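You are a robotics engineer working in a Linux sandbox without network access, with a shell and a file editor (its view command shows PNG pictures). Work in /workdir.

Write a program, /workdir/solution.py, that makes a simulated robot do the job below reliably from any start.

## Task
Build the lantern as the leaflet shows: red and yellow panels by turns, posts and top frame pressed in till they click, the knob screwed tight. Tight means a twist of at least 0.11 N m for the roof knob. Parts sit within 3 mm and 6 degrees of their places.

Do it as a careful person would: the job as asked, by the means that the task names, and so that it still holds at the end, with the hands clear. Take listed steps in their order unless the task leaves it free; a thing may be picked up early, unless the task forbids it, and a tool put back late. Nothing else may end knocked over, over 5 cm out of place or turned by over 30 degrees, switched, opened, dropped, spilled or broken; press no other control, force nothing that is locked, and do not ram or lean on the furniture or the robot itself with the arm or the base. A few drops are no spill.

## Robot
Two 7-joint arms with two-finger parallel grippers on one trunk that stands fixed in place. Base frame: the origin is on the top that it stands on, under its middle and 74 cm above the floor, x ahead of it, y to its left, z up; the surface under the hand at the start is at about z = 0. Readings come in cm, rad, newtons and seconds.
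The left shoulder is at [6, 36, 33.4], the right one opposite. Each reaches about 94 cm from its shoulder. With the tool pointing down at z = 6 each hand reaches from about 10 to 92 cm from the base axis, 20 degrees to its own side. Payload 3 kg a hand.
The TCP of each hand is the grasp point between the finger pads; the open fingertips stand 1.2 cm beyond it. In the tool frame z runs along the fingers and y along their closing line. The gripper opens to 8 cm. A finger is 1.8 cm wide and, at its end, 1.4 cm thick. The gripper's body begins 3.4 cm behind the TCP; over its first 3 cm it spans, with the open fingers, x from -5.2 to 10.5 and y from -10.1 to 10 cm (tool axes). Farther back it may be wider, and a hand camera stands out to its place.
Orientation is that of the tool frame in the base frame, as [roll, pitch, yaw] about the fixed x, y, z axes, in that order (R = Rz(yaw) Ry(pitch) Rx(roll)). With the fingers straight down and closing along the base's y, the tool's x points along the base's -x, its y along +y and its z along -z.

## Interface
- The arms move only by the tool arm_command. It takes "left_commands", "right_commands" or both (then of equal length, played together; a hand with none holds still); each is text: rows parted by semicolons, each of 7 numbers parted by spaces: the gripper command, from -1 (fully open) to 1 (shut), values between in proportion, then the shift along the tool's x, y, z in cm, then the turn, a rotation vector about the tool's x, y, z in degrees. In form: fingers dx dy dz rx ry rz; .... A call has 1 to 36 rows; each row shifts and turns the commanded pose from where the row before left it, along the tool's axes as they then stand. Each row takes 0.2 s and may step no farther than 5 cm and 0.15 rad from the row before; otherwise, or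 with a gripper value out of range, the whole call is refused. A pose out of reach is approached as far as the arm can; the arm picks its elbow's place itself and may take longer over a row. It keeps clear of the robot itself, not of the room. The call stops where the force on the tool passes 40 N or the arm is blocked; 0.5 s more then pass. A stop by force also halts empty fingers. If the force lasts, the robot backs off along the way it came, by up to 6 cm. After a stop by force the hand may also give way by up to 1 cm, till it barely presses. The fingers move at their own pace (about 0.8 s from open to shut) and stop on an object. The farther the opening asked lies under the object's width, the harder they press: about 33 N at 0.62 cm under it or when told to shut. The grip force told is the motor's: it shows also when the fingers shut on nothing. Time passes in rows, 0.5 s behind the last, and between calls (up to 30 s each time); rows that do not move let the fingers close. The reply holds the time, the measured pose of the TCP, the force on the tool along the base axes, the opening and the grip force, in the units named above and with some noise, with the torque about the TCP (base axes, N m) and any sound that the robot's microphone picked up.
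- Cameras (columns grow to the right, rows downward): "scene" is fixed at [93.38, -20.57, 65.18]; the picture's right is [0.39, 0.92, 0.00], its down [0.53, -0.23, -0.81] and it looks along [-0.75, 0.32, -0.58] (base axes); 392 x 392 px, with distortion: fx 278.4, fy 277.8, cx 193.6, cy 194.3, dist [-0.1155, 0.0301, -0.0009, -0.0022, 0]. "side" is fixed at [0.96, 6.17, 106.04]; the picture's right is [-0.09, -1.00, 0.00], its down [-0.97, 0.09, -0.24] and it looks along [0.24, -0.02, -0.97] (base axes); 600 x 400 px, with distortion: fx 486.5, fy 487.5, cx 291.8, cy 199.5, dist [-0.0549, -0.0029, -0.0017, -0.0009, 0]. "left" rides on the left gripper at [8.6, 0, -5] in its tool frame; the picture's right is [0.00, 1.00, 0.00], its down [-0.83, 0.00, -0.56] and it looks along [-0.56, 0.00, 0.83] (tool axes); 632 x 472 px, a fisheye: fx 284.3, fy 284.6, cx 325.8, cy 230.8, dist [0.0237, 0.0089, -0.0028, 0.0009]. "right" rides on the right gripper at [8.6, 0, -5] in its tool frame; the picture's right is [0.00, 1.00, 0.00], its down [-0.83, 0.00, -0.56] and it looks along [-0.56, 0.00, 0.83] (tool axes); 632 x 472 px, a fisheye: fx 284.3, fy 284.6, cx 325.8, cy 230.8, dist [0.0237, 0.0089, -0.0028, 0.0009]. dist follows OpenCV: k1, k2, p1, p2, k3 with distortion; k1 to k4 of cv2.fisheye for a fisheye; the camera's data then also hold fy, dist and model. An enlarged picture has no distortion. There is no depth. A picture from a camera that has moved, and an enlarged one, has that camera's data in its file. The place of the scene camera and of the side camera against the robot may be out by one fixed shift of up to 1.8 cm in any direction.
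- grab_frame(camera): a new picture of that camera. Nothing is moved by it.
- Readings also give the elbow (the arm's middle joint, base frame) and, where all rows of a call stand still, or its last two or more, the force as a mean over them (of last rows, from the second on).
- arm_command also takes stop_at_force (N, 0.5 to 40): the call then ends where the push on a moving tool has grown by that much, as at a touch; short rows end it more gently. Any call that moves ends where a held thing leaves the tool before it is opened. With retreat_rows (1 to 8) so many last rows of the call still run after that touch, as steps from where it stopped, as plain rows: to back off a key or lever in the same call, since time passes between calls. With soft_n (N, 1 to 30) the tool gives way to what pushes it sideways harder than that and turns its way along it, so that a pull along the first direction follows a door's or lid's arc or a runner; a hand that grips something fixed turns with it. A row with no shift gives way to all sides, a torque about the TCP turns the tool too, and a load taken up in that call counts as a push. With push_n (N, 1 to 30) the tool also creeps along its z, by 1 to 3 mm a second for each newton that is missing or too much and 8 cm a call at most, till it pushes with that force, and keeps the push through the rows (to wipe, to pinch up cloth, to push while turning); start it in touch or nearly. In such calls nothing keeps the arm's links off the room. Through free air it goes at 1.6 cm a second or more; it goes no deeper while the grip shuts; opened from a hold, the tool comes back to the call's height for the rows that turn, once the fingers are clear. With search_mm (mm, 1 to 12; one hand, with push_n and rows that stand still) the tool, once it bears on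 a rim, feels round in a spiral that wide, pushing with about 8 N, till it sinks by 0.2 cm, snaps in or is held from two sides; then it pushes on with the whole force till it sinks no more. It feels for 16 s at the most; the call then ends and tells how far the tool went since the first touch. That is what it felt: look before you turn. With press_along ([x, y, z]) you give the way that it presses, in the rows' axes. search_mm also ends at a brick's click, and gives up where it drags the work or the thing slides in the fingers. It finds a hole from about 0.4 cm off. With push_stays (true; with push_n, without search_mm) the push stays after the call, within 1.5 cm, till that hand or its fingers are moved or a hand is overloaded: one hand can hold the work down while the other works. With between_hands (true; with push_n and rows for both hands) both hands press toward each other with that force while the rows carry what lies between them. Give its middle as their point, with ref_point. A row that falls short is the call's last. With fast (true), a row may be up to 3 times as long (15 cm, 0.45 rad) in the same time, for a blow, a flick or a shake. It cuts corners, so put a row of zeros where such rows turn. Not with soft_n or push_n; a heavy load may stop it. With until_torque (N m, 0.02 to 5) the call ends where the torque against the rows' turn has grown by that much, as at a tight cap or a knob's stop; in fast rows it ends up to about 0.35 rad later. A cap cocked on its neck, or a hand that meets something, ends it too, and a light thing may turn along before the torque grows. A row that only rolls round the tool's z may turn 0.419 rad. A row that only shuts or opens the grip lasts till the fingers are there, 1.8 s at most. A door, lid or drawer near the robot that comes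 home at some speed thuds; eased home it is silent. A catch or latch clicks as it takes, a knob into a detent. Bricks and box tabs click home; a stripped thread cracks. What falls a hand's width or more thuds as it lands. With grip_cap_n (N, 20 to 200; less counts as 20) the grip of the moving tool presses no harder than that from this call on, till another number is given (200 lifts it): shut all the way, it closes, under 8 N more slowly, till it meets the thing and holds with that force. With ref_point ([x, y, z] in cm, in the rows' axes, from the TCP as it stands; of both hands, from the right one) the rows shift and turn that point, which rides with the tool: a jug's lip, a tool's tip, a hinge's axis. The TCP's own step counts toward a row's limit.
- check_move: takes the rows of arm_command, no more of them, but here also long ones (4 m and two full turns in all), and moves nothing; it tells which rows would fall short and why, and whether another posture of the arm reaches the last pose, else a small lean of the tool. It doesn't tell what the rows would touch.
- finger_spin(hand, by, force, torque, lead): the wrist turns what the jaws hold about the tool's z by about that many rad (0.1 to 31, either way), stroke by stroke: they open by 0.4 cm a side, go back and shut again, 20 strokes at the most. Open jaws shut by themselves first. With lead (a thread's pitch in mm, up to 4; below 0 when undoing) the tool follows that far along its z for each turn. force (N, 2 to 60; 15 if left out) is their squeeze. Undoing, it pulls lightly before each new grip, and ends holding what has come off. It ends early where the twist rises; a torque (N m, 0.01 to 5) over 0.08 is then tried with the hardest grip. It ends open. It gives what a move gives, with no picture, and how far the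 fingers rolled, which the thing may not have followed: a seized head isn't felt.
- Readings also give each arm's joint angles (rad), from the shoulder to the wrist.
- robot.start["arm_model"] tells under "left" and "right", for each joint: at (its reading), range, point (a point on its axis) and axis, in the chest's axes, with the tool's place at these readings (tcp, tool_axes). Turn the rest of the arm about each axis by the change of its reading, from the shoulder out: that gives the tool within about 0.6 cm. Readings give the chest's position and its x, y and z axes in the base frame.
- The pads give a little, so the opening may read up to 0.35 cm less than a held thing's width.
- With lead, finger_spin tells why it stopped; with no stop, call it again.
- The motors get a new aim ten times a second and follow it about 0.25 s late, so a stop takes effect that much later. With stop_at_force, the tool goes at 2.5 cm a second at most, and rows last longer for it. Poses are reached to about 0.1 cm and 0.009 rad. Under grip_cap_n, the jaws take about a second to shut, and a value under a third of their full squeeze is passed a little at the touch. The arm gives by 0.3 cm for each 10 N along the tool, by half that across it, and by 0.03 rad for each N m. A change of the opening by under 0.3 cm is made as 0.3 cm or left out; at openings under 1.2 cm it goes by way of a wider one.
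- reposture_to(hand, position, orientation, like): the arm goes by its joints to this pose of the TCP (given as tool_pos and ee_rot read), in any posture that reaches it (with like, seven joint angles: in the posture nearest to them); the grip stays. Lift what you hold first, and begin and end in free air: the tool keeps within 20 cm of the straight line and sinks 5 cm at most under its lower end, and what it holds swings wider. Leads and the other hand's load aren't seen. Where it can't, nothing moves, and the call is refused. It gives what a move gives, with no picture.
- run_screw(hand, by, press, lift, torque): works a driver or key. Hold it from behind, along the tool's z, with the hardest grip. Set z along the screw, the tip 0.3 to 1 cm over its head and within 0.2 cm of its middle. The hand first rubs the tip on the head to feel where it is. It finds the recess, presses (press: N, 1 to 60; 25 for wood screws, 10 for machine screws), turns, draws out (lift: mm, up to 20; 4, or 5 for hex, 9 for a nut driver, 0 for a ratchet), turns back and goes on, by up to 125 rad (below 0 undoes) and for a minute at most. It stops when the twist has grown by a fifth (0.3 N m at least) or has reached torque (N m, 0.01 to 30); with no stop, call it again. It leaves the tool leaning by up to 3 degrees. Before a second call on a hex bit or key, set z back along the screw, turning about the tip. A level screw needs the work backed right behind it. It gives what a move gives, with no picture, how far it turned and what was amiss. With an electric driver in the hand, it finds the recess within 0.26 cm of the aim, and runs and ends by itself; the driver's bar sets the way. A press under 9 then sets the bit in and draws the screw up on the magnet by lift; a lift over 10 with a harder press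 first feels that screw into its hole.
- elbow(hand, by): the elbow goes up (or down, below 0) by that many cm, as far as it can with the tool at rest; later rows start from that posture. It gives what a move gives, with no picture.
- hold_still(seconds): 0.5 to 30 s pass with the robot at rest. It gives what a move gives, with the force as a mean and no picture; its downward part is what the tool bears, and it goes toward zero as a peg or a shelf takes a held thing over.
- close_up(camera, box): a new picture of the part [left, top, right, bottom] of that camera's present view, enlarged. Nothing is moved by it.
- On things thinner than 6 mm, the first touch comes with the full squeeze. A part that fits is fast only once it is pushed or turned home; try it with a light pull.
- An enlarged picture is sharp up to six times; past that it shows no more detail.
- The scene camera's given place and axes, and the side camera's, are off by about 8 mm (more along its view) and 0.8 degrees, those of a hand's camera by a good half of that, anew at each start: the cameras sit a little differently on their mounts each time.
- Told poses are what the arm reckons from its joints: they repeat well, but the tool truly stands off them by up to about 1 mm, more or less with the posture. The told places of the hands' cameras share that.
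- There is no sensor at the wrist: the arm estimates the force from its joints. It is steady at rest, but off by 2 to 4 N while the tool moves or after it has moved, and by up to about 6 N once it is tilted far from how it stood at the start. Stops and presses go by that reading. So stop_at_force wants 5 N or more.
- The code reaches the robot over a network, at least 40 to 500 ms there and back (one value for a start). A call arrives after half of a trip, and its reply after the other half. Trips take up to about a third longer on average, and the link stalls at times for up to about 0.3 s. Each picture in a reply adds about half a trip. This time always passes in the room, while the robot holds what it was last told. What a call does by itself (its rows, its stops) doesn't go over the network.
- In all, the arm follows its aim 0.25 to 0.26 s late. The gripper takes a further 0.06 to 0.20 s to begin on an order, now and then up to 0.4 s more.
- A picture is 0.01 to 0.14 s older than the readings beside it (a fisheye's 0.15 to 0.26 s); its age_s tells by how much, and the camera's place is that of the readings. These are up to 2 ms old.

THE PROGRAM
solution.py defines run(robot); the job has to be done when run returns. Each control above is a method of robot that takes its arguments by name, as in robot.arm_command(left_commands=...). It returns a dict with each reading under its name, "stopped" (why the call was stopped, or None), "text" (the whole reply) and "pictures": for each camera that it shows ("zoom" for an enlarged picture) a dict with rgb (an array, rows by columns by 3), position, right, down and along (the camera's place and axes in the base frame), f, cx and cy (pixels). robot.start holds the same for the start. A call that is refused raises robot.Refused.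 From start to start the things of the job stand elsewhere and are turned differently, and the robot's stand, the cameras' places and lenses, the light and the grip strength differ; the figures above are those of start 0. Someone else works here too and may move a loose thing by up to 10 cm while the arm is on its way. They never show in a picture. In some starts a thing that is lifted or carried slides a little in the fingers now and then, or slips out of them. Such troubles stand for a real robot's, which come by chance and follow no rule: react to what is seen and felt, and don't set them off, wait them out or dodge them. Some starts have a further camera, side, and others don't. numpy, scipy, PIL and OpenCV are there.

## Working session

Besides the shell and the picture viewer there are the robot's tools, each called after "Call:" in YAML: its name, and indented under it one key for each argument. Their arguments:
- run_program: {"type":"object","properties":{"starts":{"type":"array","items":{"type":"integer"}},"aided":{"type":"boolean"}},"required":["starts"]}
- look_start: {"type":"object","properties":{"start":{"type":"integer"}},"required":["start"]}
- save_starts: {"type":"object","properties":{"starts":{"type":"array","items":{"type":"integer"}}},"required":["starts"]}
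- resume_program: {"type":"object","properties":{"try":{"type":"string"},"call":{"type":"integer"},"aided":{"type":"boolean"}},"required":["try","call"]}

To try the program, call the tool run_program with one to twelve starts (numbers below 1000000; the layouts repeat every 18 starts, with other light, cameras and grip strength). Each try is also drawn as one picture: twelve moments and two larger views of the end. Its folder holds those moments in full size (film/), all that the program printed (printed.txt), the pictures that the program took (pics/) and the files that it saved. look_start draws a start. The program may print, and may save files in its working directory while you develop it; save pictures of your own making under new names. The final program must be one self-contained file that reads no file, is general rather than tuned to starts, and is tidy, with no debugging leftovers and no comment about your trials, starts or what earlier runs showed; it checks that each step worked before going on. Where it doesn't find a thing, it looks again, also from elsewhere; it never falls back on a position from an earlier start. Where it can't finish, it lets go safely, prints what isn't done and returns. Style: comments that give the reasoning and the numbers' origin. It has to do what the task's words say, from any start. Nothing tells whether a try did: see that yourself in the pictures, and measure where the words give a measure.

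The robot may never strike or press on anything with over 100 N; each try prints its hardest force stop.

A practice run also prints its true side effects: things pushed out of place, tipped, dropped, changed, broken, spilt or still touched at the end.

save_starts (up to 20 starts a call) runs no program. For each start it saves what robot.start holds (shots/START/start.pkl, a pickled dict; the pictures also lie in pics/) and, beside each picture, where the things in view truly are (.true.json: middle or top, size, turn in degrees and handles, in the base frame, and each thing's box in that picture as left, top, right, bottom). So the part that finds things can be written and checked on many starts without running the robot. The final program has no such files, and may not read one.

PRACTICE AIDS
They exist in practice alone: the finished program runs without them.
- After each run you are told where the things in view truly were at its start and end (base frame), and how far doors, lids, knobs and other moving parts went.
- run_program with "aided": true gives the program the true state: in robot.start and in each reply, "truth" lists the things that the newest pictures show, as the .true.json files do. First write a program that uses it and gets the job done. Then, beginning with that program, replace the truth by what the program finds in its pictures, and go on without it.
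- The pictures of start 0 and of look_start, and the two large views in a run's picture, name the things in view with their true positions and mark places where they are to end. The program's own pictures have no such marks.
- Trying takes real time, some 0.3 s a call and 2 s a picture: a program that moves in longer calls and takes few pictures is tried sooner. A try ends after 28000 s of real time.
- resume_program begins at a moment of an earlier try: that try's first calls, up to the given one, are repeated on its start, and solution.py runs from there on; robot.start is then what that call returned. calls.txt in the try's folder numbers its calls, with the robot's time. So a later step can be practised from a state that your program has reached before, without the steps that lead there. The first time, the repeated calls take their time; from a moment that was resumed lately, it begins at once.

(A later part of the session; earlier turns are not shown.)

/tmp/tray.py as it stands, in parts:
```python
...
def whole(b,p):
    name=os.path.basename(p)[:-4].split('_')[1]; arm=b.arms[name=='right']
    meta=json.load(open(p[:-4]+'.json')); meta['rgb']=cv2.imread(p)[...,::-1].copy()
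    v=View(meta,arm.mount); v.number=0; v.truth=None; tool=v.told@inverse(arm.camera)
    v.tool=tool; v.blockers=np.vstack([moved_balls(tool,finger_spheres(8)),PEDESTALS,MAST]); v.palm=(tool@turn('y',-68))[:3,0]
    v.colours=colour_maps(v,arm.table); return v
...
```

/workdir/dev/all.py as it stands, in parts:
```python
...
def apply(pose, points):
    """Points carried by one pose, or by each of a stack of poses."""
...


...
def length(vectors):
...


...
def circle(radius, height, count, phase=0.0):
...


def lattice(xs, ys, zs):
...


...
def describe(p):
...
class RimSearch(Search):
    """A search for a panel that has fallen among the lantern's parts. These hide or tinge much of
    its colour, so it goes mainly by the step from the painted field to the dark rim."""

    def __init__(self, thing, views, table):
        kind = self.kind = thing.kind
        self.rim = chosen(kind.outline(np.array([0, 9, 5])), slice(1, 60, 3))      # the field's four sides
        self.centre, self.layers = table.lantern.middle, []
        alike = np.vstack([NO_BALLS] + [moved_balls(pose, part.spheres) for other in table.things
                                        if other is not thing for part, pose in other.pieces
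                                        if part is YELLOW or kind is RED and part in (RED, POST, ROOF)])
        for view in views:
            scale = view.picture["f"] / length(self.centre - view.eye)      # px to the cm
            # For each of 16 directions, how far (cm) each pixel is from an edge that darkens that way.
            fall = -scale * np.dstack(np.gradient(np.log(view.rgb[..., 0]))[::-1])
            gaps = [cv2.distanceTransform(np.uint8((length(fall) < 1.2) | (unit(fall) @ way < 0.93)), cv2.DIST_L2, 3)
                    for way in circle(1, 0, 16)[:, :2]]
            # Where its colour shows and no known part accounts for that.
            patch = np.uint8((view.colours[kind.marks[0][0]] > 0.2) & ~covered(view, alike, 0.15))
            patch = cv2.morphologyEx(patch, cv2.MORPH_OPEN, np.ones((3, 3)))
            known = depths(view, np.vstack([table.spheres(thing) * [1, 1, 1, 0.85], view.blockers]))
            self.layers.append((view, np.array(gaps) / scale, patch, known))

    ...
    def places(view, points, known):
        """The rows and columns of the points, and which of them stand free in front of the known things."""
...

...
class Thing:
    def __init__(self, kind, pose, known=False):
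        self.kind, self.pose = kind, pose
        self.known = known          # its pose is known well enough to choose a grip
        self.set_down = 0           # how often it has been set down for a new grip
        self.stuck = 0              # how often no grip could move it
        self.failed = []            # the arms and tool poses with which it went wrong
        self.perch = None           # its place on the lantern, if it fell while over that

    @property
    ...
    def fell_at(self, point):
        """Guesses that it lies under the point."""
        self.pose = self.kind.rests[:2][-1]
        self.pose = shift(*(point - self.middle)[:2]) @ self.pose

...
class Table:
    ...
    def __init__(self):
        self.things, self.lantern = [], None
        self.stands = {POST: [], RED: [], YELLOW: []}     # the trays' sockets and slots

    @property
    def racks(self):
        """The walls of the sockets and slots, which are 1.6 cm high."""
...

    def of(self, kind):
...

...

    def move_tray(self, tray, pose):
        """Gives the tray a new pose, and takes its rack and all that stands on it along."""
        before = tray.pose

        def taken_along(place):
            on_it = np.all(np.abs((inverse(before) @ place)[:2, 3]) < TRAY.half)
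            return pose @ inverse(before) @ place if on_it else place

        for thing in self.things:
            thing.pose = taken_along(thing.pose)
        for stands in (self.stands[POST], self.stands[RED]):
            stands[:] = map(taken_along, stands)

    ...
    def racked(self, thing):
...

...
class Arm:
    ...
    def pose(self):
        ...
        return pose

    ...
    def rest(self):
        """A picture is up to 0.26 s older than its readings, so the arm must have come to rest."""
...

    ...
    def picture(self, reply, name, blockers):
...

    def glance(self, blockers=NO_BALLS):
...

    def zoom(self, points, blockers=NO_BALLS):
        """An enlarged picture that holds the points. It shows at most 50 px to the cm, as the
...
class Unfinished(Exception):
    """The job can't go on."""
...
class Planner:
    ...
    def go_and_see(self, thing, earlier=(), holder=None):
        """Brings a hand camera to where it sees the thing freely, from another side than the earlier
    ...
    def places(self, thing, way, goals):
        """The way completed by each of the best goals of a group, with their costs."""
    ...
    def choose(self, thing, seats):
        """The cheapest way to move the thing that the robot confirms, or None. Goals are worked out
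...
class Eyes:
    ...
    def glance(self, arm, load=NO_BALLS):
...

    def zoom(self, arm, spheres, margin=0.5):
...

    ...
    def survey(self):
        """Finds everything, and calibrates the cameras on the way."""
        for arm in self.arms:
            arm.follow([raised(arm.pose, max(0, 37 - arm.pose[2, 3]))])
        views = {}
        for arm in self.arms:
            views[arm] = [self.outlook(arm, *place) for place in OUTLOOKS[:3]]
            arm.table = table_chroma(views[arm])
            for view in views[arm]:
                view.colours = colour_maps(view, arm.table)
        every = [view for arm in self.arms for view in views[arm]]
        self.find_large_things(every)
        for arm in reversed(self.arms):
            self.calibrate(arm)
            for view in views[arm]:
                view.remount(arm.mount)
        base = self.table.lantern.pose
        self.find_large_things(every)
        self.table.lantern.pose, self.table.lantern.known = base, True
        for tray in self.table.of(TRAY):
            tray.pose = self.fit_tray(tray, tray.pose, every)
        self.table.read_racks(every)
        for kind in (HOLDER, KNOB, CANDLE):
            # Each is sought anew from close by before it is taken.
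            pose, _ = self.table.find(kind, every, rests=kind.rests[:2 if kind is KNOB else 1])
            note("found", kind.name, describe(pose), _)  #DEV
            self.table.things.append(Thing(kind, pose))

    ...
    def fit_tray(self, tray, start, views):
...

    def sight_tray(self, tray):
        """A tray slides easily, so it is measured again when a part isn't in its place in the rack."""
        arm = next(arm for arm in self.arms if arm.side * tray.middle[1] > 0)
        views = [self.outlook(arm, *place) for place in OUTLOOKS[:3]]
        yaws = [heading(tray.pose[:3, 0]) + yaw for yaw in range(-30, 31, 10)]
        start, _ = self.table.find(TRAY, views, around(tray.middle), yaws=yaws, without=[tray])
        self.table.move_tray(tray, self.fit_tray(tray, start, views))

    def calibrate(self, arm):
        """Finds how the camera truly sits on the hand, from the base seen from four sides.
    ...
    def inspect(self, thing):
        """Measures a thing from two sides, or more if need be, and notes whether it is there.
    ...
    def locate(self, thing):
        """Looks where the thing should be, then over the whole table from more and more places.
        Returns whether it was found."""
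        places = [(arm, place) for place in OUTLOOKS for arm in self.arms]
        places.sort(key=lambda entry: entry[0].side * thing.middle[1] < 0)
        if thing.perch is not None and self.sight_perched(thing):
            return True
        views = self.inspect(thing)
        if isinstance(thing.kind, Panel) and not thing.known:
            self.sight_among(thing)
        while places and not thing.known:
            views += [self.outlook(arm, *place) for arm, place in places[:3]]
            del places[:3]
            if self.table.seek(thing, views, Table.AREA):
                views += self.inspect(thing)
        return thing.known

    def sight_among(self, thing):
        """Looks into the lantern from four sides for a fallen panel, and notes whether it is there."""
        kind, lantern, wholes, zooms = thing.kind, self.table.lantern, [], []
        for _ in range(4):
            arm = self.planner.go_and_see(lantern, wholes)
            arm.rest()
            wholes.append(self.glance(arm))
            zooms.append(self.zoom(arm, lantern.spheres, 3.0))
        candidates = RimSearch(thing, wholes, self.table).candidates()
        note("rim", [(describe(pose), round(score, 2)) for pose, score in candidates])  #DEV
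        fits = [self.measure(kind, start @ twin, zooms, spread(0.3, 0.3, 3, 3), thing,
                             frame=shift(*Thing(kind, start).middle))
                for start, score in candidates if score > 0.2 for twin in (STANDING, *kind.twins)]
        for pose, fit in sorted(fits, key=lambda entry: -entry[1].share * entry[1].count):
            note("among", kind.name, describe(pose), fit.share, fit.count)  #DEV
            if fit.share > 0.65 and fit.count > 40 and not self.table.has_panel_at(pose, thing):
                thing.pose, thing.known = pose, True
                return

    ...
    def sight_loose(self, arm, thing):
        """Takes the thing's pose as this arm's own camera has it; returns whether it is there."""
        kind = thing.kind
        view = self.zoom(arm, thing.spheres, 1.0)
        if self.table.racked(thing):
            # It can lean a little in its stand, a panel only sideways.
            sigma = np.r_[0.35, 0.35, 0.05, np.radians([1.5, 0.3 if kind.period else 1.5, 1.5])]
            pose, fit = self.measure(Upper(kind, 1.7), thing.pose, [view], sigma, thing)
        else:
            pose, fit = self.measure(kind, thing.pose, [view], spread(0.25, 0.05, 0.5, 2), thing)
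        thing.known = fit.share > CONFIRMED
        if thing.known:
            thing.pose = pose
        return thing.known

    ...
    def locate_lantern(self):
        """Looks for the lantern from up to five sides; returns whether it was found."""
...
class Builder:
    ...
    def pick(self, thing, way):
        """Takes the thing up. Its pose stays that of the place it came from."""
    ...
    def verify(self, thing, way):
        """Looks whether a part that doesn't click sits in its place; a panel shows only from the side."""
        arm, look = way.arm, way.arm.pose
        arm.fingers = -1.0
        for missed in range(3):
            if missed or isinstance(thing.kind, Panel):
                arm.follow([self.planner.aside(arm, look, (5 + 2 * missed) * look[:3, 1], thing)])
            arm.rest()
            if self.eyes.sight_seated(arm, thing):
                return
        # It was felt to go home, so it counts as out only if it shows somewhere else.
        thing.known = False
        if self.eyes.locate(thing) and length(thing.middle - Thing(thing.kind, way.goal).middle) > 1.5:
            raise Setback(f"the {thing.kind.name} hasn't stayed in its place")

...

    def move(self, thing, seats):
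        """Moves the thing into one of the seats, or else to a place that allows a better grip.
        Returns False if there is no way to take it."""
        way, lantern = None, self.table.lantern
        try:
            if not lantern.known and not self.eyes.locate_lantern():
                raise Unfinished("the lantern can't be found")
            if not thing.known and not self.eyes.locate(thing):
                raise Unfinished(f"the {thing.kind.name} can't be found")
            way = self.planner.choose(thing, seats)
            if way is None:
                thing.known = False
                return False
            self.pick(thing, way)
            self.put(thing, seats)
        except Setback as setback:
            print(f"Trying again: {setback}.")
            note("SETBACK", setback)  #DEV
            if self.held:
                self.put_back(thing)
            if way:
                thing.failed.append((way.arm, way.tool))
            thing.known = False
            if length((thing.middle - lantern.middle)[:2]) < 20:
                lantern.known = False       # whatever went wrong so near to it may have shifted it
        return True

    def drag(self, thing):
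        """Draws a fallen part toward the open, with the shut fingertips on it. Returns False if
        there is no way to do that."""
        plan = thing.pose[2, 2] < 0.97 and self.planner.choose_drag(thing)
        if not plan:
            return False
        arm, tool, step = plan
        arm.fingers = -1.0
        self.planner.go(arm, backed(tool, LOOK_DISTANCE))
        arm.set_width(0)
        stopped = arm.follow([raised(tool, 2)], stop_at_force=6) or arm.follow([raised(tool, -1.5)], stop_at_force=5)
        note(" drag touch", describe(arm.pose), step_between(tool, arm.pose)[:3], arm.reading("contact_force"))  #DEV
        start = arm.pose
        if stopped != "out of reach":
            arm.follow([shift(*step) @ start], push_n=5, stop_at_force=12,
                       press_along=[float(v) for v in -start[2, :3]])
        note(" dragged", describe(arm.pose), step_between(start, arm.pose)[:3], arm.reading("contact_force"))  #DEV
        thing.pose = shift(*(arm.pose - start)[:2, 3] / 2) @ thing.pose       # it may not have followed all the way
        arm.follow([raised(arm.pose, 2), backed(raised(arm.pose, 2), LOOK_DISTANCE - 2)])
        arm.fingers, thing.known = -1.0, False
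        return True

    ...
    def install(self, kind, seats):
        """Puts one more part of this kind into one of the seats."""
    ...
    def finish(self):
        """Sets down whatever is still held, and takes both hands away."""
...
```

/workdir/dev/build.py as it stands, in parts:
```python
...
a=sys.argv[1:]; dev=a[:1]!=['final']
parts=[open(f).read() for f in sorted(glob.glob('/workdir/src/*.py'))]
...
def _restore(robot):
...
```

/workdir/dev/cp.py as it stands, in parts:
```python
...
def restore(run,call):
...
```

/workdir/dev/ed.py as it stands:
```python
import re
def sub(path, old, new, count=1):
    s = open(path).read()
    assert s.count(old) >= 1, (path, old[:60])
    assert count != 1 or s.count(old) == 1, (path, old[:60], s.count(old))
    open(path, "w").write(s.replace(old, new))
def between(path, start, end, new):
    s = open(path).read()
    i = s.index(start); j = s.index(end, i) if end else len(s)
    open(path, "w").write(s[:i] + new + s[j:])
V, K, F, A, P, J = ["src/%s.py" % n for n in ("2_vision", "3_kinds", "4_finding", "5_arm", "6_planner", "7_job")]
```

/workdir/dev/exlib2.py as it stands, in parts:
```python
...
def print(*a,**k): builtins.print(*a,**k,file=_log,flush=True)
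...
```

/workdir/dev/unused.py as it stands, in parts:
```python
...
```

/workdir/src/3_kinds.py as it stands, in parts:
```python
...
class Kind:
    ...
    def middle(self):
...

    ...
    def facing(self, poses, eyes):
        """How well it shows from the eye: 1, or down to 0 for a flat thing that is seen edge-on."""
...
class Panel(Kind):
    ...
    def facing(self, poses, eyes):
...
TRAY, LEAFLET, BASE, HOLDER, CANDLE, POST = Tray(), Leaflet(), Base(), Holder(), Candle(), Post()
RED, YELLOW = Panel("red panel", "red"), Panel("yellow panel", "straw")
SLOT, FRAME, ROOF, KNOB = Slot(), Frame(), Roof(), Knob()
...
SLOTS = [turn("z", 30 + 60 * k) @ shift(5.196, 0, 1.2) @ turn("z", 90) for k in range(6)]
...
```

```bash
cd /workdir && python3 - <<'E'
exec(open("dev/ed.py").read())
# --- search among the rack's panels too
sub(F,'''    """A search for a panel that has fallen among the lantern's parts. These hide or tinge much of
    its colour, so it goes mainly by the step from the painted field to the dark rim."""

    def __init__(self, thing, views, table):''','''    """A search for a panel that has fallen among other parts. These hide or tinge much of its
    colour, so it goes mainly by the step from the painted field to the dark rim."""

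    def __init__(self, thing, views, table, centre):''')
sub(F,"self.centre, self.layers = table.lantern.middle, []","self.centre, self.layers = centre, []")
sub(F,'''        self.perch = None           # its place on the lantern, if it fell while over that
''','''        self.lost = False           # it has fallen, and hasn't been looked for yet
        self.perch = None           # its place on the lantern, if it fell while over that
''')
sub(F,'''        self.pose = self.kind.rests[:2][-1]
''','''        self.pose, self.lost = self.kind.rests[:2][-1], True
''')
sub(F,'''        self.stands = {POST: [], RED: [], YELLOW: []}     # the trays' sockets and slots
''','''        self.stands = {POST: [], RED: [], YELLOW: []}     # the trays' sockets and slots
        self.pushed = []        # the trays that may have slid since they were measured
''')
sub(F,'''    def move_tray(self, tray, pose):
''','''    def tray_of(self, kind):
        """The tray that has the rack for this kind, or None."""
        return next((tray for tray in self.of(TRAY) for stand in self.stands.get(kind, ())
                     if length(stand[:3, 3] - tray.pose[:3, 3]) < 17), None)

    def nooks(self, thing):
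        """Where a fallen panel may be hard to see, the nearest first: the lantern, and each empty
        slot beside a standing panel. The slots are given as panels that would stand in them."""
        if not isinstance(thing.kind, Panel):
            return []
        others = [other for other in self.of(RED) + self.of(YELLOW) if other is not thing and self.racked(other)]
        gaps = [Thing(thing.kind, stand) for stand in self.stands[thing.kind]
                if 2 < min((length((other.pose - stand)[:3, 3]) for other in others), default=0) < 6]
        return sorted([self.lantern, *gaps], key=lambda nook: length(nook.middle - thing.middle))

    def move_tray(self, tray, pose):
''')
sub(J,'''        views = self.inspect(thing)
        if isinstance(thing.kind, Panel) and not thing.known:
            self.sight_among(thing)
        while places and not thing.known:''','''        nooks = self.table.nooks(thing)
        views = self.inspect(thing)
        if nooks and not thing.known:
            self.sight_among(thing, nooks.pop(0))
        while places and not thing.known:''')
sub(J,'''                views += self.inspect(thing)
        return thing.known
''','''                views += self.inspect(thing)
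        while nooks and not thing.known:
            self.sight_among(thing, nooks.pop(0))
        return thing.known
''')
sub(J,'''        places.sort(key=lambda entry: entry[0].side * thing.middle[1] < 0)
''','''        places.sort(key=lambda entry: entry[0].side * thing.middle[1] < 0)
        thing.lost = False
''')
sub(J,'''    def sight_among(self, thing):
        """Looks into the lantern from four sides for a fallen panel, and notes whether it is there."""
        kind, lantern, wholes, zooms = thing.kind, self.table.lantern, [], []
        for _ in range(4):
            arm = self.planner.go_and_see(lantern, wholes)
            arm.rest()
            wholes.append(self.glance(arm))
            zooms.append(self.zoom(arm, lantern.spheres, 3.0))
        candidates = RimSearch(thing, wholes, self.table).candidates()''','''    def sight_among(self, thing, nook):
        """Looks into the nook from four sides for a fallen panel, and notes whether it is there."""
        kind, wholes, zooms = thing.kind, [], []
        for _ in range(4):
            arm = self.planner.go_and_see(nook, wholes)
            arm.rest()
            wholes.append(self.glance(arm))
            zooms.append(self.zoom(arm, nook.spheres, 3.0))
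        candidates = RimSearch(thing, wholes, self.table, nook.middle).candidates()''')
# --- trays
sub(J,'''        for tray in self.table.of(TRAY):
            tray.pose = self.fit_tray(tray, tray.pose, every)
''','''        for arm, tray in zip(self.arms, self.table.of(TRAY)):
            tray.pose = self.fit_tray(tray, tray.pose, views[arm])
''')
sub(J,'''        """A tray slides easily, so it is measured again when a part isn't in its place in the rack."""
''','''        """Measures a tray again, from the same places as at first."""
''')
sub(J,'''        self.table.move_tray(tray, self.fit_tray(tray, start, views))
''','''        self.table.move_tray(tray, self.fit_tray(tray, start, views))
        self.table.pushed.remove(tray)
''')
sub(J,'''            if self.table.racked(thing):
                self.eyes.sight_tray(min(self.table.of(TRAY), key=lambda tray: length(tray.middle - thing.middle)))
''','')
sub(J,'''        way, lantern = None, self.table.lantern
        try:
            if not lantern.known and not self.eyes.locate_lantern():
                raise Unfinished("the lantern can't be found")
            if not thing.known and not self.eyes.locate(thing):
                raise Unfinished(f"the {thing.kind.name} can't be found")
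            way = self.planner.choose(thing, seats)
            if way is None:
                thing.known = False
                return False
            self.pick(thing, way)
''','''        way, lantern = None, self.table.lantern
        try:
            self.refresh(thing)
            way = self.planner.choose(thing, seats)
            if way is None:
                thing.known = False
                return False
            if not self.table.racked(thing):
                self.table.pushed = self.table.of(TRAY)
            self.pick(thing, way)
''')
sub(J,'''            thing.known = False
            if length((thing.middle - lantern.middle)[:2]) < 20:''','''            thing.known, self.table.pushed = False, self.table.of(TRAY)
            if length((thing.middle - lantern.middle)[:2]) < 20:''')
sub(J,'''    def move(self, thing, seats):
''','''    def refresh(self, thing):
        """Measures anew whatever is in doubt and bears on moving the thing. A tray slides under a
        few newtons, so its rack is in doubt after each mishap and each grip outside the racks."""
        if not self.table.lantern.known and not self.eyes.locate_lantern():
            raise Unfinished("the lantern can't be found")
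        if self.table.tray_of(thing.kind) in self.table.pushed:
            self.eyes.sight_tray(self.table.tray_of(thing.kind))
        for other in self.table.things:
            if other.lost and other is not thing:
                self.eyes.locate(other)
        if not thing.known and not self.eyes.locate(thing):
            raise Unfinished(f"the {thing.kind.name} can't be found")

    def move(self, thing, seats):
''')
sub(J,'''        arm, tool, step = plan
        arm.fingers = -1.0
''','''        arm, tool, step = plan
        arm.fingers, self.table.pushed = -1.0, self.table.of(TRAY)
''')
E
python3 dev/build.py; awk 'length>120 && !/#DEV/' src/*.py; cat > /tmp/t4.py <<'E'
__name__='x'
exec(open('/tmp/tray.py').read())
b=restore('058_start226',958); t=b.table
th=[x for x in t.of(RED)][0]
print([describe(x.pose) for x in t.of(RED)+t.of(YELLOW)], [describe(n.pose) for n in t.nooks(th)], t.tray_of(RED) is t.of(TRAY)[0], t.tray_of(POST) is t.of(TRAY)[1], t.tray_of(KNOB))
W=[p for p in wholes('058_start226') if int(os.path.basename(p).split('_')[0])>900]
print([os.path.basename(p) for p in W])
V=[whole(b,p) for p in W[:14]]
for v in V: print(v.eye.round(0))
import time
for idx in ([3,4,1,9],[3,4,0,2]):
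    t0=time.time()
    c=RimSearch(th,[V[k] for k in idx],t,t.nooks(th)[0].middle).candidates()
    print(idx,[(describe(p),round(s,2)) for p,s in c],time.time()-t0)
cv2.imwrite('/workdir/view/a.png',np.hstack([V[k].picture['rgb'] for k in (3,4,1)])[...,::-1])
E
python3 /tmp/t4.py
```

```text
2992 lines
             ("red", 1, apply(board, np.vstack([circle(1.8, 0, 6) + [4.7, -12.6, 0], lattice([6.6], [1.5, 3.9], [0])])))]
['(22.92 40.43 0.59 T0.0 y-89.3)', '(27.34 40.57 0.60 T0.0 y90.8)', '(31.54 40.63 0.60 T0.0 y90.8)', '(30.15 40.60 0.15 t90.0 h-179 y-172)'] ['(22.92 40.43 0.59 T0.0 y90.7)', '(35.66 40.70 0.60 T0.0 y90.6)', '(30.50 4.36 0.02 T0.2 y34.2)'] True True None
['903_left.png', '909_left.png', '1011_left.png', '1015_left.png', '1019_left.png', '1026_left.png', '1031_left.png', '1037_left.png', '1043_left.png', '1052_left.png', '1058_left.png', '1066_left.png', '1070_left.png', '1074_left.png', '1079_left.png', '1086_left.png', '1090_left.png', '1094_left.png', '1101_right.png', '1105_right.png', '1109_right.png', '1113_right.png', '1117_right.png', '1122_right.png', '1126_right.png']
[43. 44. 26.]
[44. 61. 26.]
[30. 37. 42.]
[38. 38. 42.]
[43. 24. 42.]
[33. 35. 30.]
[32. 58. 25.]
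[40. -1. 35.]
[23. 10. 35.]
[41. 19. 31.]
[ 22. -10.  31.]
[30. 37. 41.]
[39. 38. 42.]
[43. 24. 42.]
[3, 4, 1, 9] [('(30.08 27.19 -6.29 T17.0 y107.1)', np.float64(0.15)), ('(29.96 26.34 -7.50 T13.0 y108.3)', np.float64(0.14)), ('(28.33 39.38 -3.81 T18.3 y24.7)', np.float64(0.13)), ('(32.01 32.35 2.12 t10.1 h77 y106)', np.float64(0.13))] 4.834911346435547
[3, 4, 0, 2] [('(27.95 43.53 9.74 t31.3 h61 y10)', np.float64(0.31)), ('(23.29 40.32 -2.83 T24.9 y-81.5)', np.float64(0.29)), ('(23.42 40.35 -2.26 T24.8 y100.4)', np.float64(0.29)), ('(28.37 40.92 8.56 t24.4 h7 y-74)', np.float64(0.28))] 4.820602655410767
```

View /workdir/view/a.png

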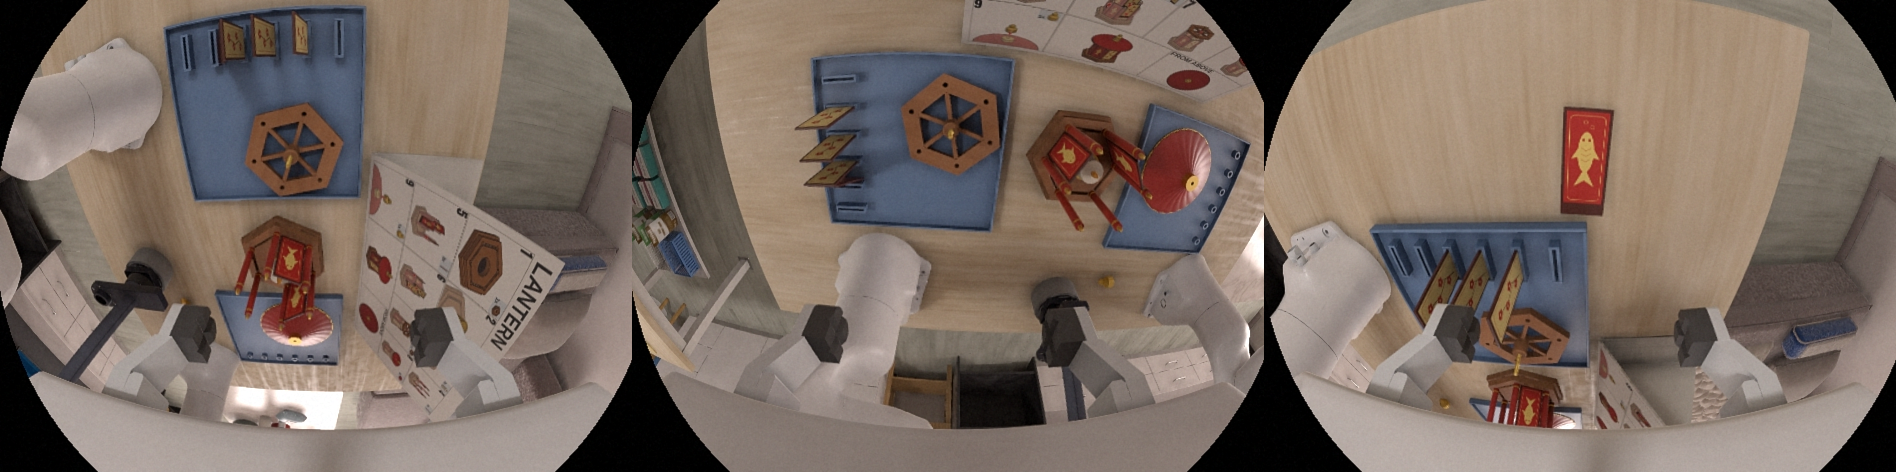

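```bash
cd /workdir && python3 - <<'E'
exec(open("dev/ed.py").read())
sub(K,'''             ("red", 1, apply(board, np.vstack([circle(1.8, 0, 6) + [4.7, -12.6, 0], lattice([6.6], [1.5, 3.9], [0])])))]''','''             ("red", 1, apply(board, np.vstack([circle(1.8, 0, 6) + [4.7, -12.6, 0],
                                                lattice([6.6], [1.5, 3.9], [0])])))]''')
E
python3 dev/build.py; cat > /tmp/t5.py <<'E'
exec(open('/workdir/dev/cp.py').read())
for run,call in (('058_start226',958),('058_start225',381)):
    b=restore(run,call); t=b.table
    th=[x for x in t.of(RED) if call==958 or not t.racked(x)][0]
    for a in b.arms: a.reaches=lambda path:True
    b.planner.use=lambda arm:None
    got=[]
    b.planner.go=lambda arm,goal: got.append(goal@arm.camera)
    nook=[n for n in t.nooks(th) if n is not t.lantern][0]; W=[]
    for _ in range(4):
        b.planner.go_and_see(nook,W)
        class V: eye=got[-1][:3,3]
        W.append(V); print('   eye',(V.eye-nook.middle).round(0),nook.kind.facing(nook.pose,V.eye))
E
python3 /tmp/t5.py
```

```text
2993 lines
   0 FIRST 3.7 0 left (1.22 53.04 21.57 t65.0 h150 y150)
   eye [-23.  13.  25.] 1.0
   0 FIRST 6.0 0 left (38.50 49.34 14.59 t65.0 h30 y30)
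   eye [16.  9. 18.] 1.0
   0 FIRST 9.7 0 left (1.22 53.04 21.57 t65.0 h150 y150)
   eye [-23.  13.  25.] 1.0
   1 FIRST 10.2 0 right (27.51 37.87 25.24 t15.0 h-30 y150)
   eye [13. -7. 22.] 1.0
   1 FIRST 1.6 0 left (48.65 47.43 20.22 t45.0 h30 y30)
   eye [10.  6. 24.] 1.0
   1 FIRST 2.0 0 left (36.41 40.45 25.95 t0.0 h-180 y0)
   eye [-9.  0. 25.] 0.9213845280159921
   1 FIRST 3.5 0 left (27.62 56.09 14.59 t65.0 h120 y120)
   eye [-9. 16. 18.] 1.0
   1 FIRST 3.9 0 left (39.22 36.00 25.24 t15.0 h-60 y120)
   eye [  7. -13.  22.] 0.7366995743063073
```

```bash
cd /workdir && cat > /tmp/hook.py <<'E'

def run(robot):
    b = _restore(robot)
    for x in b.table.of(YELLOW): x.lost = x.pose[2, 2] < 0.5
    try:
        b.install(RED, SLOTS[0::2])
        print("IN")
    except Unfinished as r: print("Stopped", r)
    b.finish()
E
python3 dev/build.py resume 058_start226 958 /tmp/hook.py
```

```text
3027 lines
```

Call:
resume_program:
  try: "058_start226"
  call: 958
  aided: true

```text
start 226: the program ran to its end; ended at 2072 s after 465 calls; force stops 0; side effects: none; picture: runs/059_start226/film.png
truly, at the start (base frame, cm): lantern base middle [30.5, 4.4, 1.2], turned -86.0 degrees; candle holder middle [32.0, 52.2, 1.4], turned -133.0 degrees; battery candle middle [57.4, 30.0, 3.5], turned 157.0 degrees; fish panel middle [19.4, 40.5, 6.1], turned -90.0 degrees; blossom panel middle [28.0, 40.5, 6.1], turned -90.0 degrees; fish panel middle [23.6, 40.5, 6.1], turned -90.0 degrees; blossom panel middle [32.2, 40.5, 6.1], turned -90.0 degrees; fish panel middle [36.4, 40.5, 6.1], turned -90.0 degrees; blossom panel middle [40.4, 40.5, 6.1], turned -90.0 degrees; lantern roof middle [31.5, -17.2, 2.9], turned -90.0 degrees; lantern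 post middle [17.5, -31.5, 6.7], turned -90.0 degrees; lantern post middle [21.7, -31.5, 6.7], turned -90.0 degrees; lantern post middle [25.9, -31.5, 6.7], turned -90.0 degrees; lantern post middle [30.1, -31.5, 6.7], turned -90.0 degrees; lantern post middle [34.3, -31.5, 6.7], turned -90.0 degrees; lantern post middle [38.5, -31.5, 6.7], turned -90.0 degrees
truly, at the end (base frame, cm): lantern base middle [30.5, 4.4, 1.2], turned -86.0 degrees; candle holder middle [30.5, 4.4, 2.6], turned -124.0 degrees; battery candle middle [30.6, 4.4, 5.0], turned 71.0 degrees; fish panel middle [32.8, 9.0, 6.7], turned 154.0 degrees; blossom panel middle [27.6, 40.5, 6.1], turned -89.0 degrees; fish panel middle [33.2, 0.3, 6.7], turned -146.0 degrees; blossom panel middle [31.3, 40.5, 6.1], turned -89.0 degrees; fish panel middle [25.2, 3.9, 6.7], turned -86.0 degrees; blossom panel middle [35.5, 40.6, 6.1], turned -89.0 degrees; lantern roof middle [31.5, -17.2, 2.9], turned -90.0 degrees; lantern post middle [25.1, 7.0, 7.3], turned 170.0 degrees; lantern post middle [30.0, 10.4, 7.3], turned -115.0 degrees; lantern post middle [35.4, 7.7, 7.3], turned -177.0 degrees; lantern post middle [35.9, 1.8, 7.3], turned 79.0 degrees; lantern post middle [30.9, -1.6, 7.3], turned -70.0 degrees; lantern post middle [25.5, 1.0, 7.3], turned -55.0 degrees
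IN
```

```bash
cd /workdir; grep -v "settle\|fit#\|truth\|travel\|FIRST\|twisted\|UNTWIST\|first?" runs/059_start226/log.txt | cut -c1-190 | head -90
```

```text
 931 ===== red panel (22.92 40.43 0.59 T0.0 y-89.3) 1395.5 call 960
 932       @* arm_ 1398.5 [40.06, 43.3, 19.21] F [1.4, 0.3, -1.1] w 8.0 P[-2  ?  0  ?  ?  ?] seen 02 B[30.5, 4.4] y-86 t0
 934 seek yellow panel (35.93 40.65 0.60 T0.0 y100.7) 0.75
 941 seek yellow panel (34.34 39.25 0.60 T0.0 y166.1) 0.667
 944 identify yellow panel (36.00 40.58 0.13 T4.3 y-88.5) 0.811 0.574 #6
 950 seek red panel (26.92 40.64 0.60 T0.0 y60.2) 0.197
 950   blot (34.74 30.61 4.60 T0.0 y17.8) 0.362
 956 seek red panel (27.27 40.56 0.60 T0.0 y124.7) 0.2
 956   blot (35.16 30.19 3.10 T0.0 y-10.9) 0.255
 990 rim [('(23.92 40.40 0.72 T16.1 y86.7)', np.float64(0.65)), ('(27.35 38.78 -2.11 T23.7 y-93.2)', np.float64(0.65)), ('(27.28 38.75 -2.05 T23.8 y-97.5)', np.float64(0.65)), ('(26.31 38.95
 991 among red panel (27.99 40.29 12.06 t19.0 h0 y90) 0.744 183
 994 DRAG 7.8 left (27.57 40.28 13.56 t45.0 h-0 y0) [ 5.74  13.858  0.   ]
1001    ! 1019 arm_command ['stopped in row 1 (left hand): the force on the tool changed by as much as was asked; the commanded pose now li']
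1001  drag touch (27.62 40.33 12.69 t44.7 h-0 y-0) [ 0.047  0.047 -0.869] [-1.3  0.   0.9]
1003    ! 1020 arm_command ['stopped in row 1 (left hand): the force on the tool changed by as much as was asked; the commanded pose now li']
1003  dragged (28.15 42.13 12.75 t45.2 h-0 y-0) [0.53 1.8  0.06] [-3.6  1.1  3.2]
1004 ===== red panel (28.25 41.19 12.06 t19.0 h0 y90) 1492.4 call 1021
1023 seek red panel (24.93 41.04 0.75 t90.0 h126 y-9) 0.69
1032 seek red panel (25.34 42.86 0.60 T0.0 y47.9) 0.473
1034 identify red panel (25.98 41.00 1.79 T22.4 y142.3) 0.576 0.556 #32
1038 seek red panel (25.30 42.90 0.60 T0.0 y50.1) 0.47
1040 identify red panel (23.13 41.73 1.96 T28.3 y-88.5) 0.411 0.629 #40
1044 seek red panel (25.21 42.96 0.60 T0.0 y49.5) 0.469
1047 identify red panel (24.19 40.06 0.81 T18.5 y-86.0) 0.707 0.685 #46
1049 DRAG 11.9 left (26.16 40.10 12.03 t25.0 h-0 y0) [-5.74  13.858  0.   ]
1053  drag touch (26.18 40.11 10.55 t24.8 h-1 y-0) [ 0.024  0.007 -1.483] [-0.6  0.5  1. ]
1056  dragged (20.37 53.88 7.07 t24.7 h-0 y0) [-5.81 13.77 -3.48] [ 0.8 -0.8 -0.9]
1057 ===== red panel (21.29 46.95 0.81 T18.5 y-86.0) 1571.6 call 1072
1074 seek red panel (25.42 42.73 0.60 T0.0 y14.7) 0.695
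1082 seek red panel (25.42 42.76 0.60 T0.0 y16.1) 0.692
1085 identify red panel (23.18 41.37 1.69 T26.7 y-91.1) 0.449 0.767 #69
1090 seek red panel (25.42 42.77 0.60 T0.0 y16.3) 0.687
1093 identify red panel (24.14 40.20 0.71 T18.9 y90.8) 0.785 0.765 #71
1096 in the way yellow panel (27.35 40.57 0.60 T0.0 y90.7)
1097 in the way red panel (24.14 40.20 0.71 T18.9 y-89.2)
1102 seek red panel (25.10 42.91 0.60 T0.0 y52.5) 0.717
1108 seek red panel (25.06 42.93 0.60 T0.0 y55.6) 0.707
1110 identify red panel (21.18 46.63 8.58 t78.2 h128 y143) 0.273 0.52 #83
1114 seek red panel (25.05 42.92 0.60 T0.0 y55.7) 0.709
1116 identify red panel (24.07 40.25 0.52 T18.6 y90.9) 0.871 0.778 #85
1117 ===== red panel (24.07 40.25 0.52 T18.6 y-89.1) 1655.4 call 1133
1122 seek red panel (25.13 42.88 0.60 T0.0 y48.9) 0.717
1127 seek red panel (25.04 42.97 0.60 T0.0 y54.5) 0.716
1130 identify red panel (21.31 45.39 6.54 t92.4 h132 y130) 0.381 0.524 #97
1133 seek red panel (25.02 42.95 0.60 T0.0 y54.5) 0.717
1136 identify red panel (24.07 40.26 0.53 T18.6 y-89.1) 0.843 0.773 #101
1139 in the way yellow panel (27.35 40.57 0.60 T0.0 y90.7)
1143 in the way red panel (24.07 40.26 0.53 T18.6 y90.9)
1148 seek red panel (25.08 42.90 0.60 T0.0 y45.6) 0.666
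1156 seek red panel (27.03 38.70 0.60 T0.0 y84.3) 0.417
1156   blot (27.47 35.98 1.60 T0.0 y-10.0) 0.741
1159 identify red panel (25.80 37.04 -3.23 T15.1 y88.6) 0.747 0.776 #110
1167 seek red panel (28.48 36.84 0.60 T0.0 y-4.7) 0.394
1167   blot (25.89 38.33 4.60 T0.0 y1.7) 0.625
1169 identify red panel (23.03 41.82 1.83 T46.0 y-100.1) 0.41 0.538 #118
1174 seek red panel (26.46 39.35 0.60 T0.0 y75.4) 0.333
1174   blot (26.15 38.33 4.60 T0.0 y-4.3) 0.769
1177 identify red panel (24.05 40.25 0.52 T18.6 y90.8) 0.81 0.716 #122
1183  way? 42.1 right (26.28 40.28 9.79 t3.6 h1 y1) -> (23.78 40.44 10.09 t15.0 h1 y-179) False right hand would fall short: row 6, 7, 8, 9 (row 6: the arm would meet the other arm; short by
1190 ===== red panel (24.05 40.25 0.52 T18.6 y-89.2) 1737.0 call 1206
1194 seek red panel (32.43 31.95 0.75 t90.0 h-50 y175) 0.69
1201 seek red panel (28.07 38.05 0.60 T0.0 y8.9) 0.534
1204 identify red panel (27.84 40.32 11.71 t18.9 h0 y-89) 0.838 0.842 #124
1207 DRAG 12.0 left (26.28 40.31 12.50 t25.0 h-0 y0) [ 0. 15.  0.]
1211  drag touch (26.27 40.34 10.99 t24.8 h-1 y-0) [-0.011  0.029 -1.51 ] [-0.8 -0.7  0.2]
1215  dragged (26.23 55.36 7.78 t24.7 h-1 y0) [-0.04 15.02 -3.21] [ 0.3 -1.7  0. ]
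1215 ===== red panel (27.82 47.83 11.71 t18.9 h0 y-89) 1777.9 call 1231
1233 seek red panel (23.27 49.59 0.15 t90.0 h172 y37) 0.908
1243 seek red panel (35.17 48.14 0.15 t90.0 h-6 y-141) 0.933
1245 identify red panel (23.51 49.12 0.09 t90.3 h175 y114) 0.973 0.961 #127
1246 in the way None None
1246 ===== red panel (23.51 49.12 0.09 t90.3 h175 y114) 1819.7 call 1263
1252 seek red panel (35.81 48.00 0.15 t90.0 h-8 y-143) 0.909
1259 seek red panel (23.06 49.12 0.15 t90.0 h175 y40) 0.952
1261 identify red panel (23.46 49.11 0.05 t90.3 h175 y87) 0.98 0.96 #129
1262 DRAG 3.3 left (32.50 48.52 1.95 t45.0 h90 y90) [10.607 10.607  0.   ]
1269    ! 1285 arm_command ['stopped in row 1 (left hand): the force on the tool changed by as much as was asked; the commanded pose now li']
1269  drag touch (32.51 48.58 1.81 t44.9 h90 y90) [ 0.008  0.062 -0.137] [-0.7 -0.3 -1.4]
1273  dragged (43.16 59.11 1.77 t45.2 h90 y90) [10.65 10.53 -0.04] [-1.6 -2.7  4.1]
1274 ===== red panel (28.79 54.38 0.05 t90.3 h175 y87) 1868.2 call 1287
1288 seek red panel (45.49 58.52 0.15 t90.0 h-6 y-141) 0.909
1295 seek red panel (33.52 59.53 0.15 t90.0 h176 y41) 0.952
1297 identify red panel (34.00 59.60 0.10 t90.1 h175 y94) 1.0 0.96 #132
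1298 WAY 29.9 left (43.57 58.78 1.46 t49.9 h-5 y-5) -> (41.17 40.73 10.19 t40.0 h1 y-179) False 4.4
1304    ! 1324 arm_command ['stopped in row 1 (left hand): the force on the tool changed by as much as was asked; the commanded pose now li']
1305 gripped red panel 4.33 [ 0.008 -0.     0.074]
1325    ! 1338 arm_command ['stopped in row 1 (left hand): the force on the tool changed by as much as was asked; the commanded pose now li']
1325  touch 1.939 [0. 0.] [-0.03   0.056] [0.1 0.2 1.4]
1356    ! 1361 arm_command ['stopped in row 1 (left hand): the force on the tool changed by as much as was asked; the commanded pose now li']
1356  touch 0.188 [0. 0.] [ 0.03 -0.01] [ 1.5 -0.3 -1.9]
```

```bash
cd /workdir && python3 dev/build.py final && wc solution.py && awk 'length>120' solution.py; python3 dev/unused.py; head -60 solution.py; cp -r src src_bak17
```

```text
2889 lines
  2889  19156 155113 solution.py
never loaded: ['_']
outline 461 {'eye'}
facing 465 {'eyes', 'poses'}
outline 604 {'eye'}
"""Builds the hexagonal lantern in the leaflet's order.

    holder, candle, six posts, three red panels, three yellow panels, top frame, roof, knob

Every part goes through the same cycle: find it, measure it from close by, choose an arm and a grip
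that suit both the pick and the place, measure it again in the fingers, lower it by feel and check
that it sits. A part that no single grip can bring home is first set down where a better grip is
possible. The panels stand loose in their slots, so at the end those that lean are nudged upright.
All seeing is done with the two hand cameras, which are calibrated on the lantern's base.

Lengths are in cm, angles in degrees unless said otherwise, and poses are 4 x 4 matrices.
"""
import heapq
import itertools
from collections import Counter, namedtuple

import cv2
import numpy as np
from scipy.optimize import least_squares
from scipy.spatial.distance import cdist
from scipy.spatial.transform import Rotation

RANDOM = np.random.default_rng(0)
UP = np.array([0.0, 0.0, 1.0])
inverse = np.linalg.inv


# ------------------------------------------------------------------------------------------------
# Poses
# ------------------------------------------------------------------------------------------------

def shift(x=0.0, y=0.0, z=0.0):
    pose = np.eye(4)
    pose[:3, 3] = x, y, z
    return pose


def turn(axis, degrees):
    """A turn about the axis "x", "y" or "z"."""
    i, j = {"x": (1, 2), "y": (2, 0), "z": (0, 1)}[axis]
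    cos, sin = np.cos(np.radians(degrees)), np.sin(np.radians(degrees))
    pose = np.eye(4)
    pose[i, i], pose[i, j], pose[j, i], pose[j, j] = cos, -sin, sin, cos
    return pose


def apply(pose, points):
    """Points carried by one pose, or by each of a stack of poses."""
    return points @ np.swapaxes(pose[..., :3, :3], -1, -2) + pose[..., None, :3, 3]


def nudged(pose, step):
    """The pose shifted by step[:3] and turned about its own origin by step[3:] (rad), both in the
    outer frame's axes. A stack of steps gives a stack of poses."""
    step = np.asarray(step, float)
    out = np.broadcast_to(pose, step.shape[:-1] + (4, 4)).copy()
    out[..., :3, :3] = Rotation.from_rotvec(step[..., 3:]).as_matrix() @ pose[:3, :3]
    out[..., :3, 3] += step[..., :3]
    return out
```

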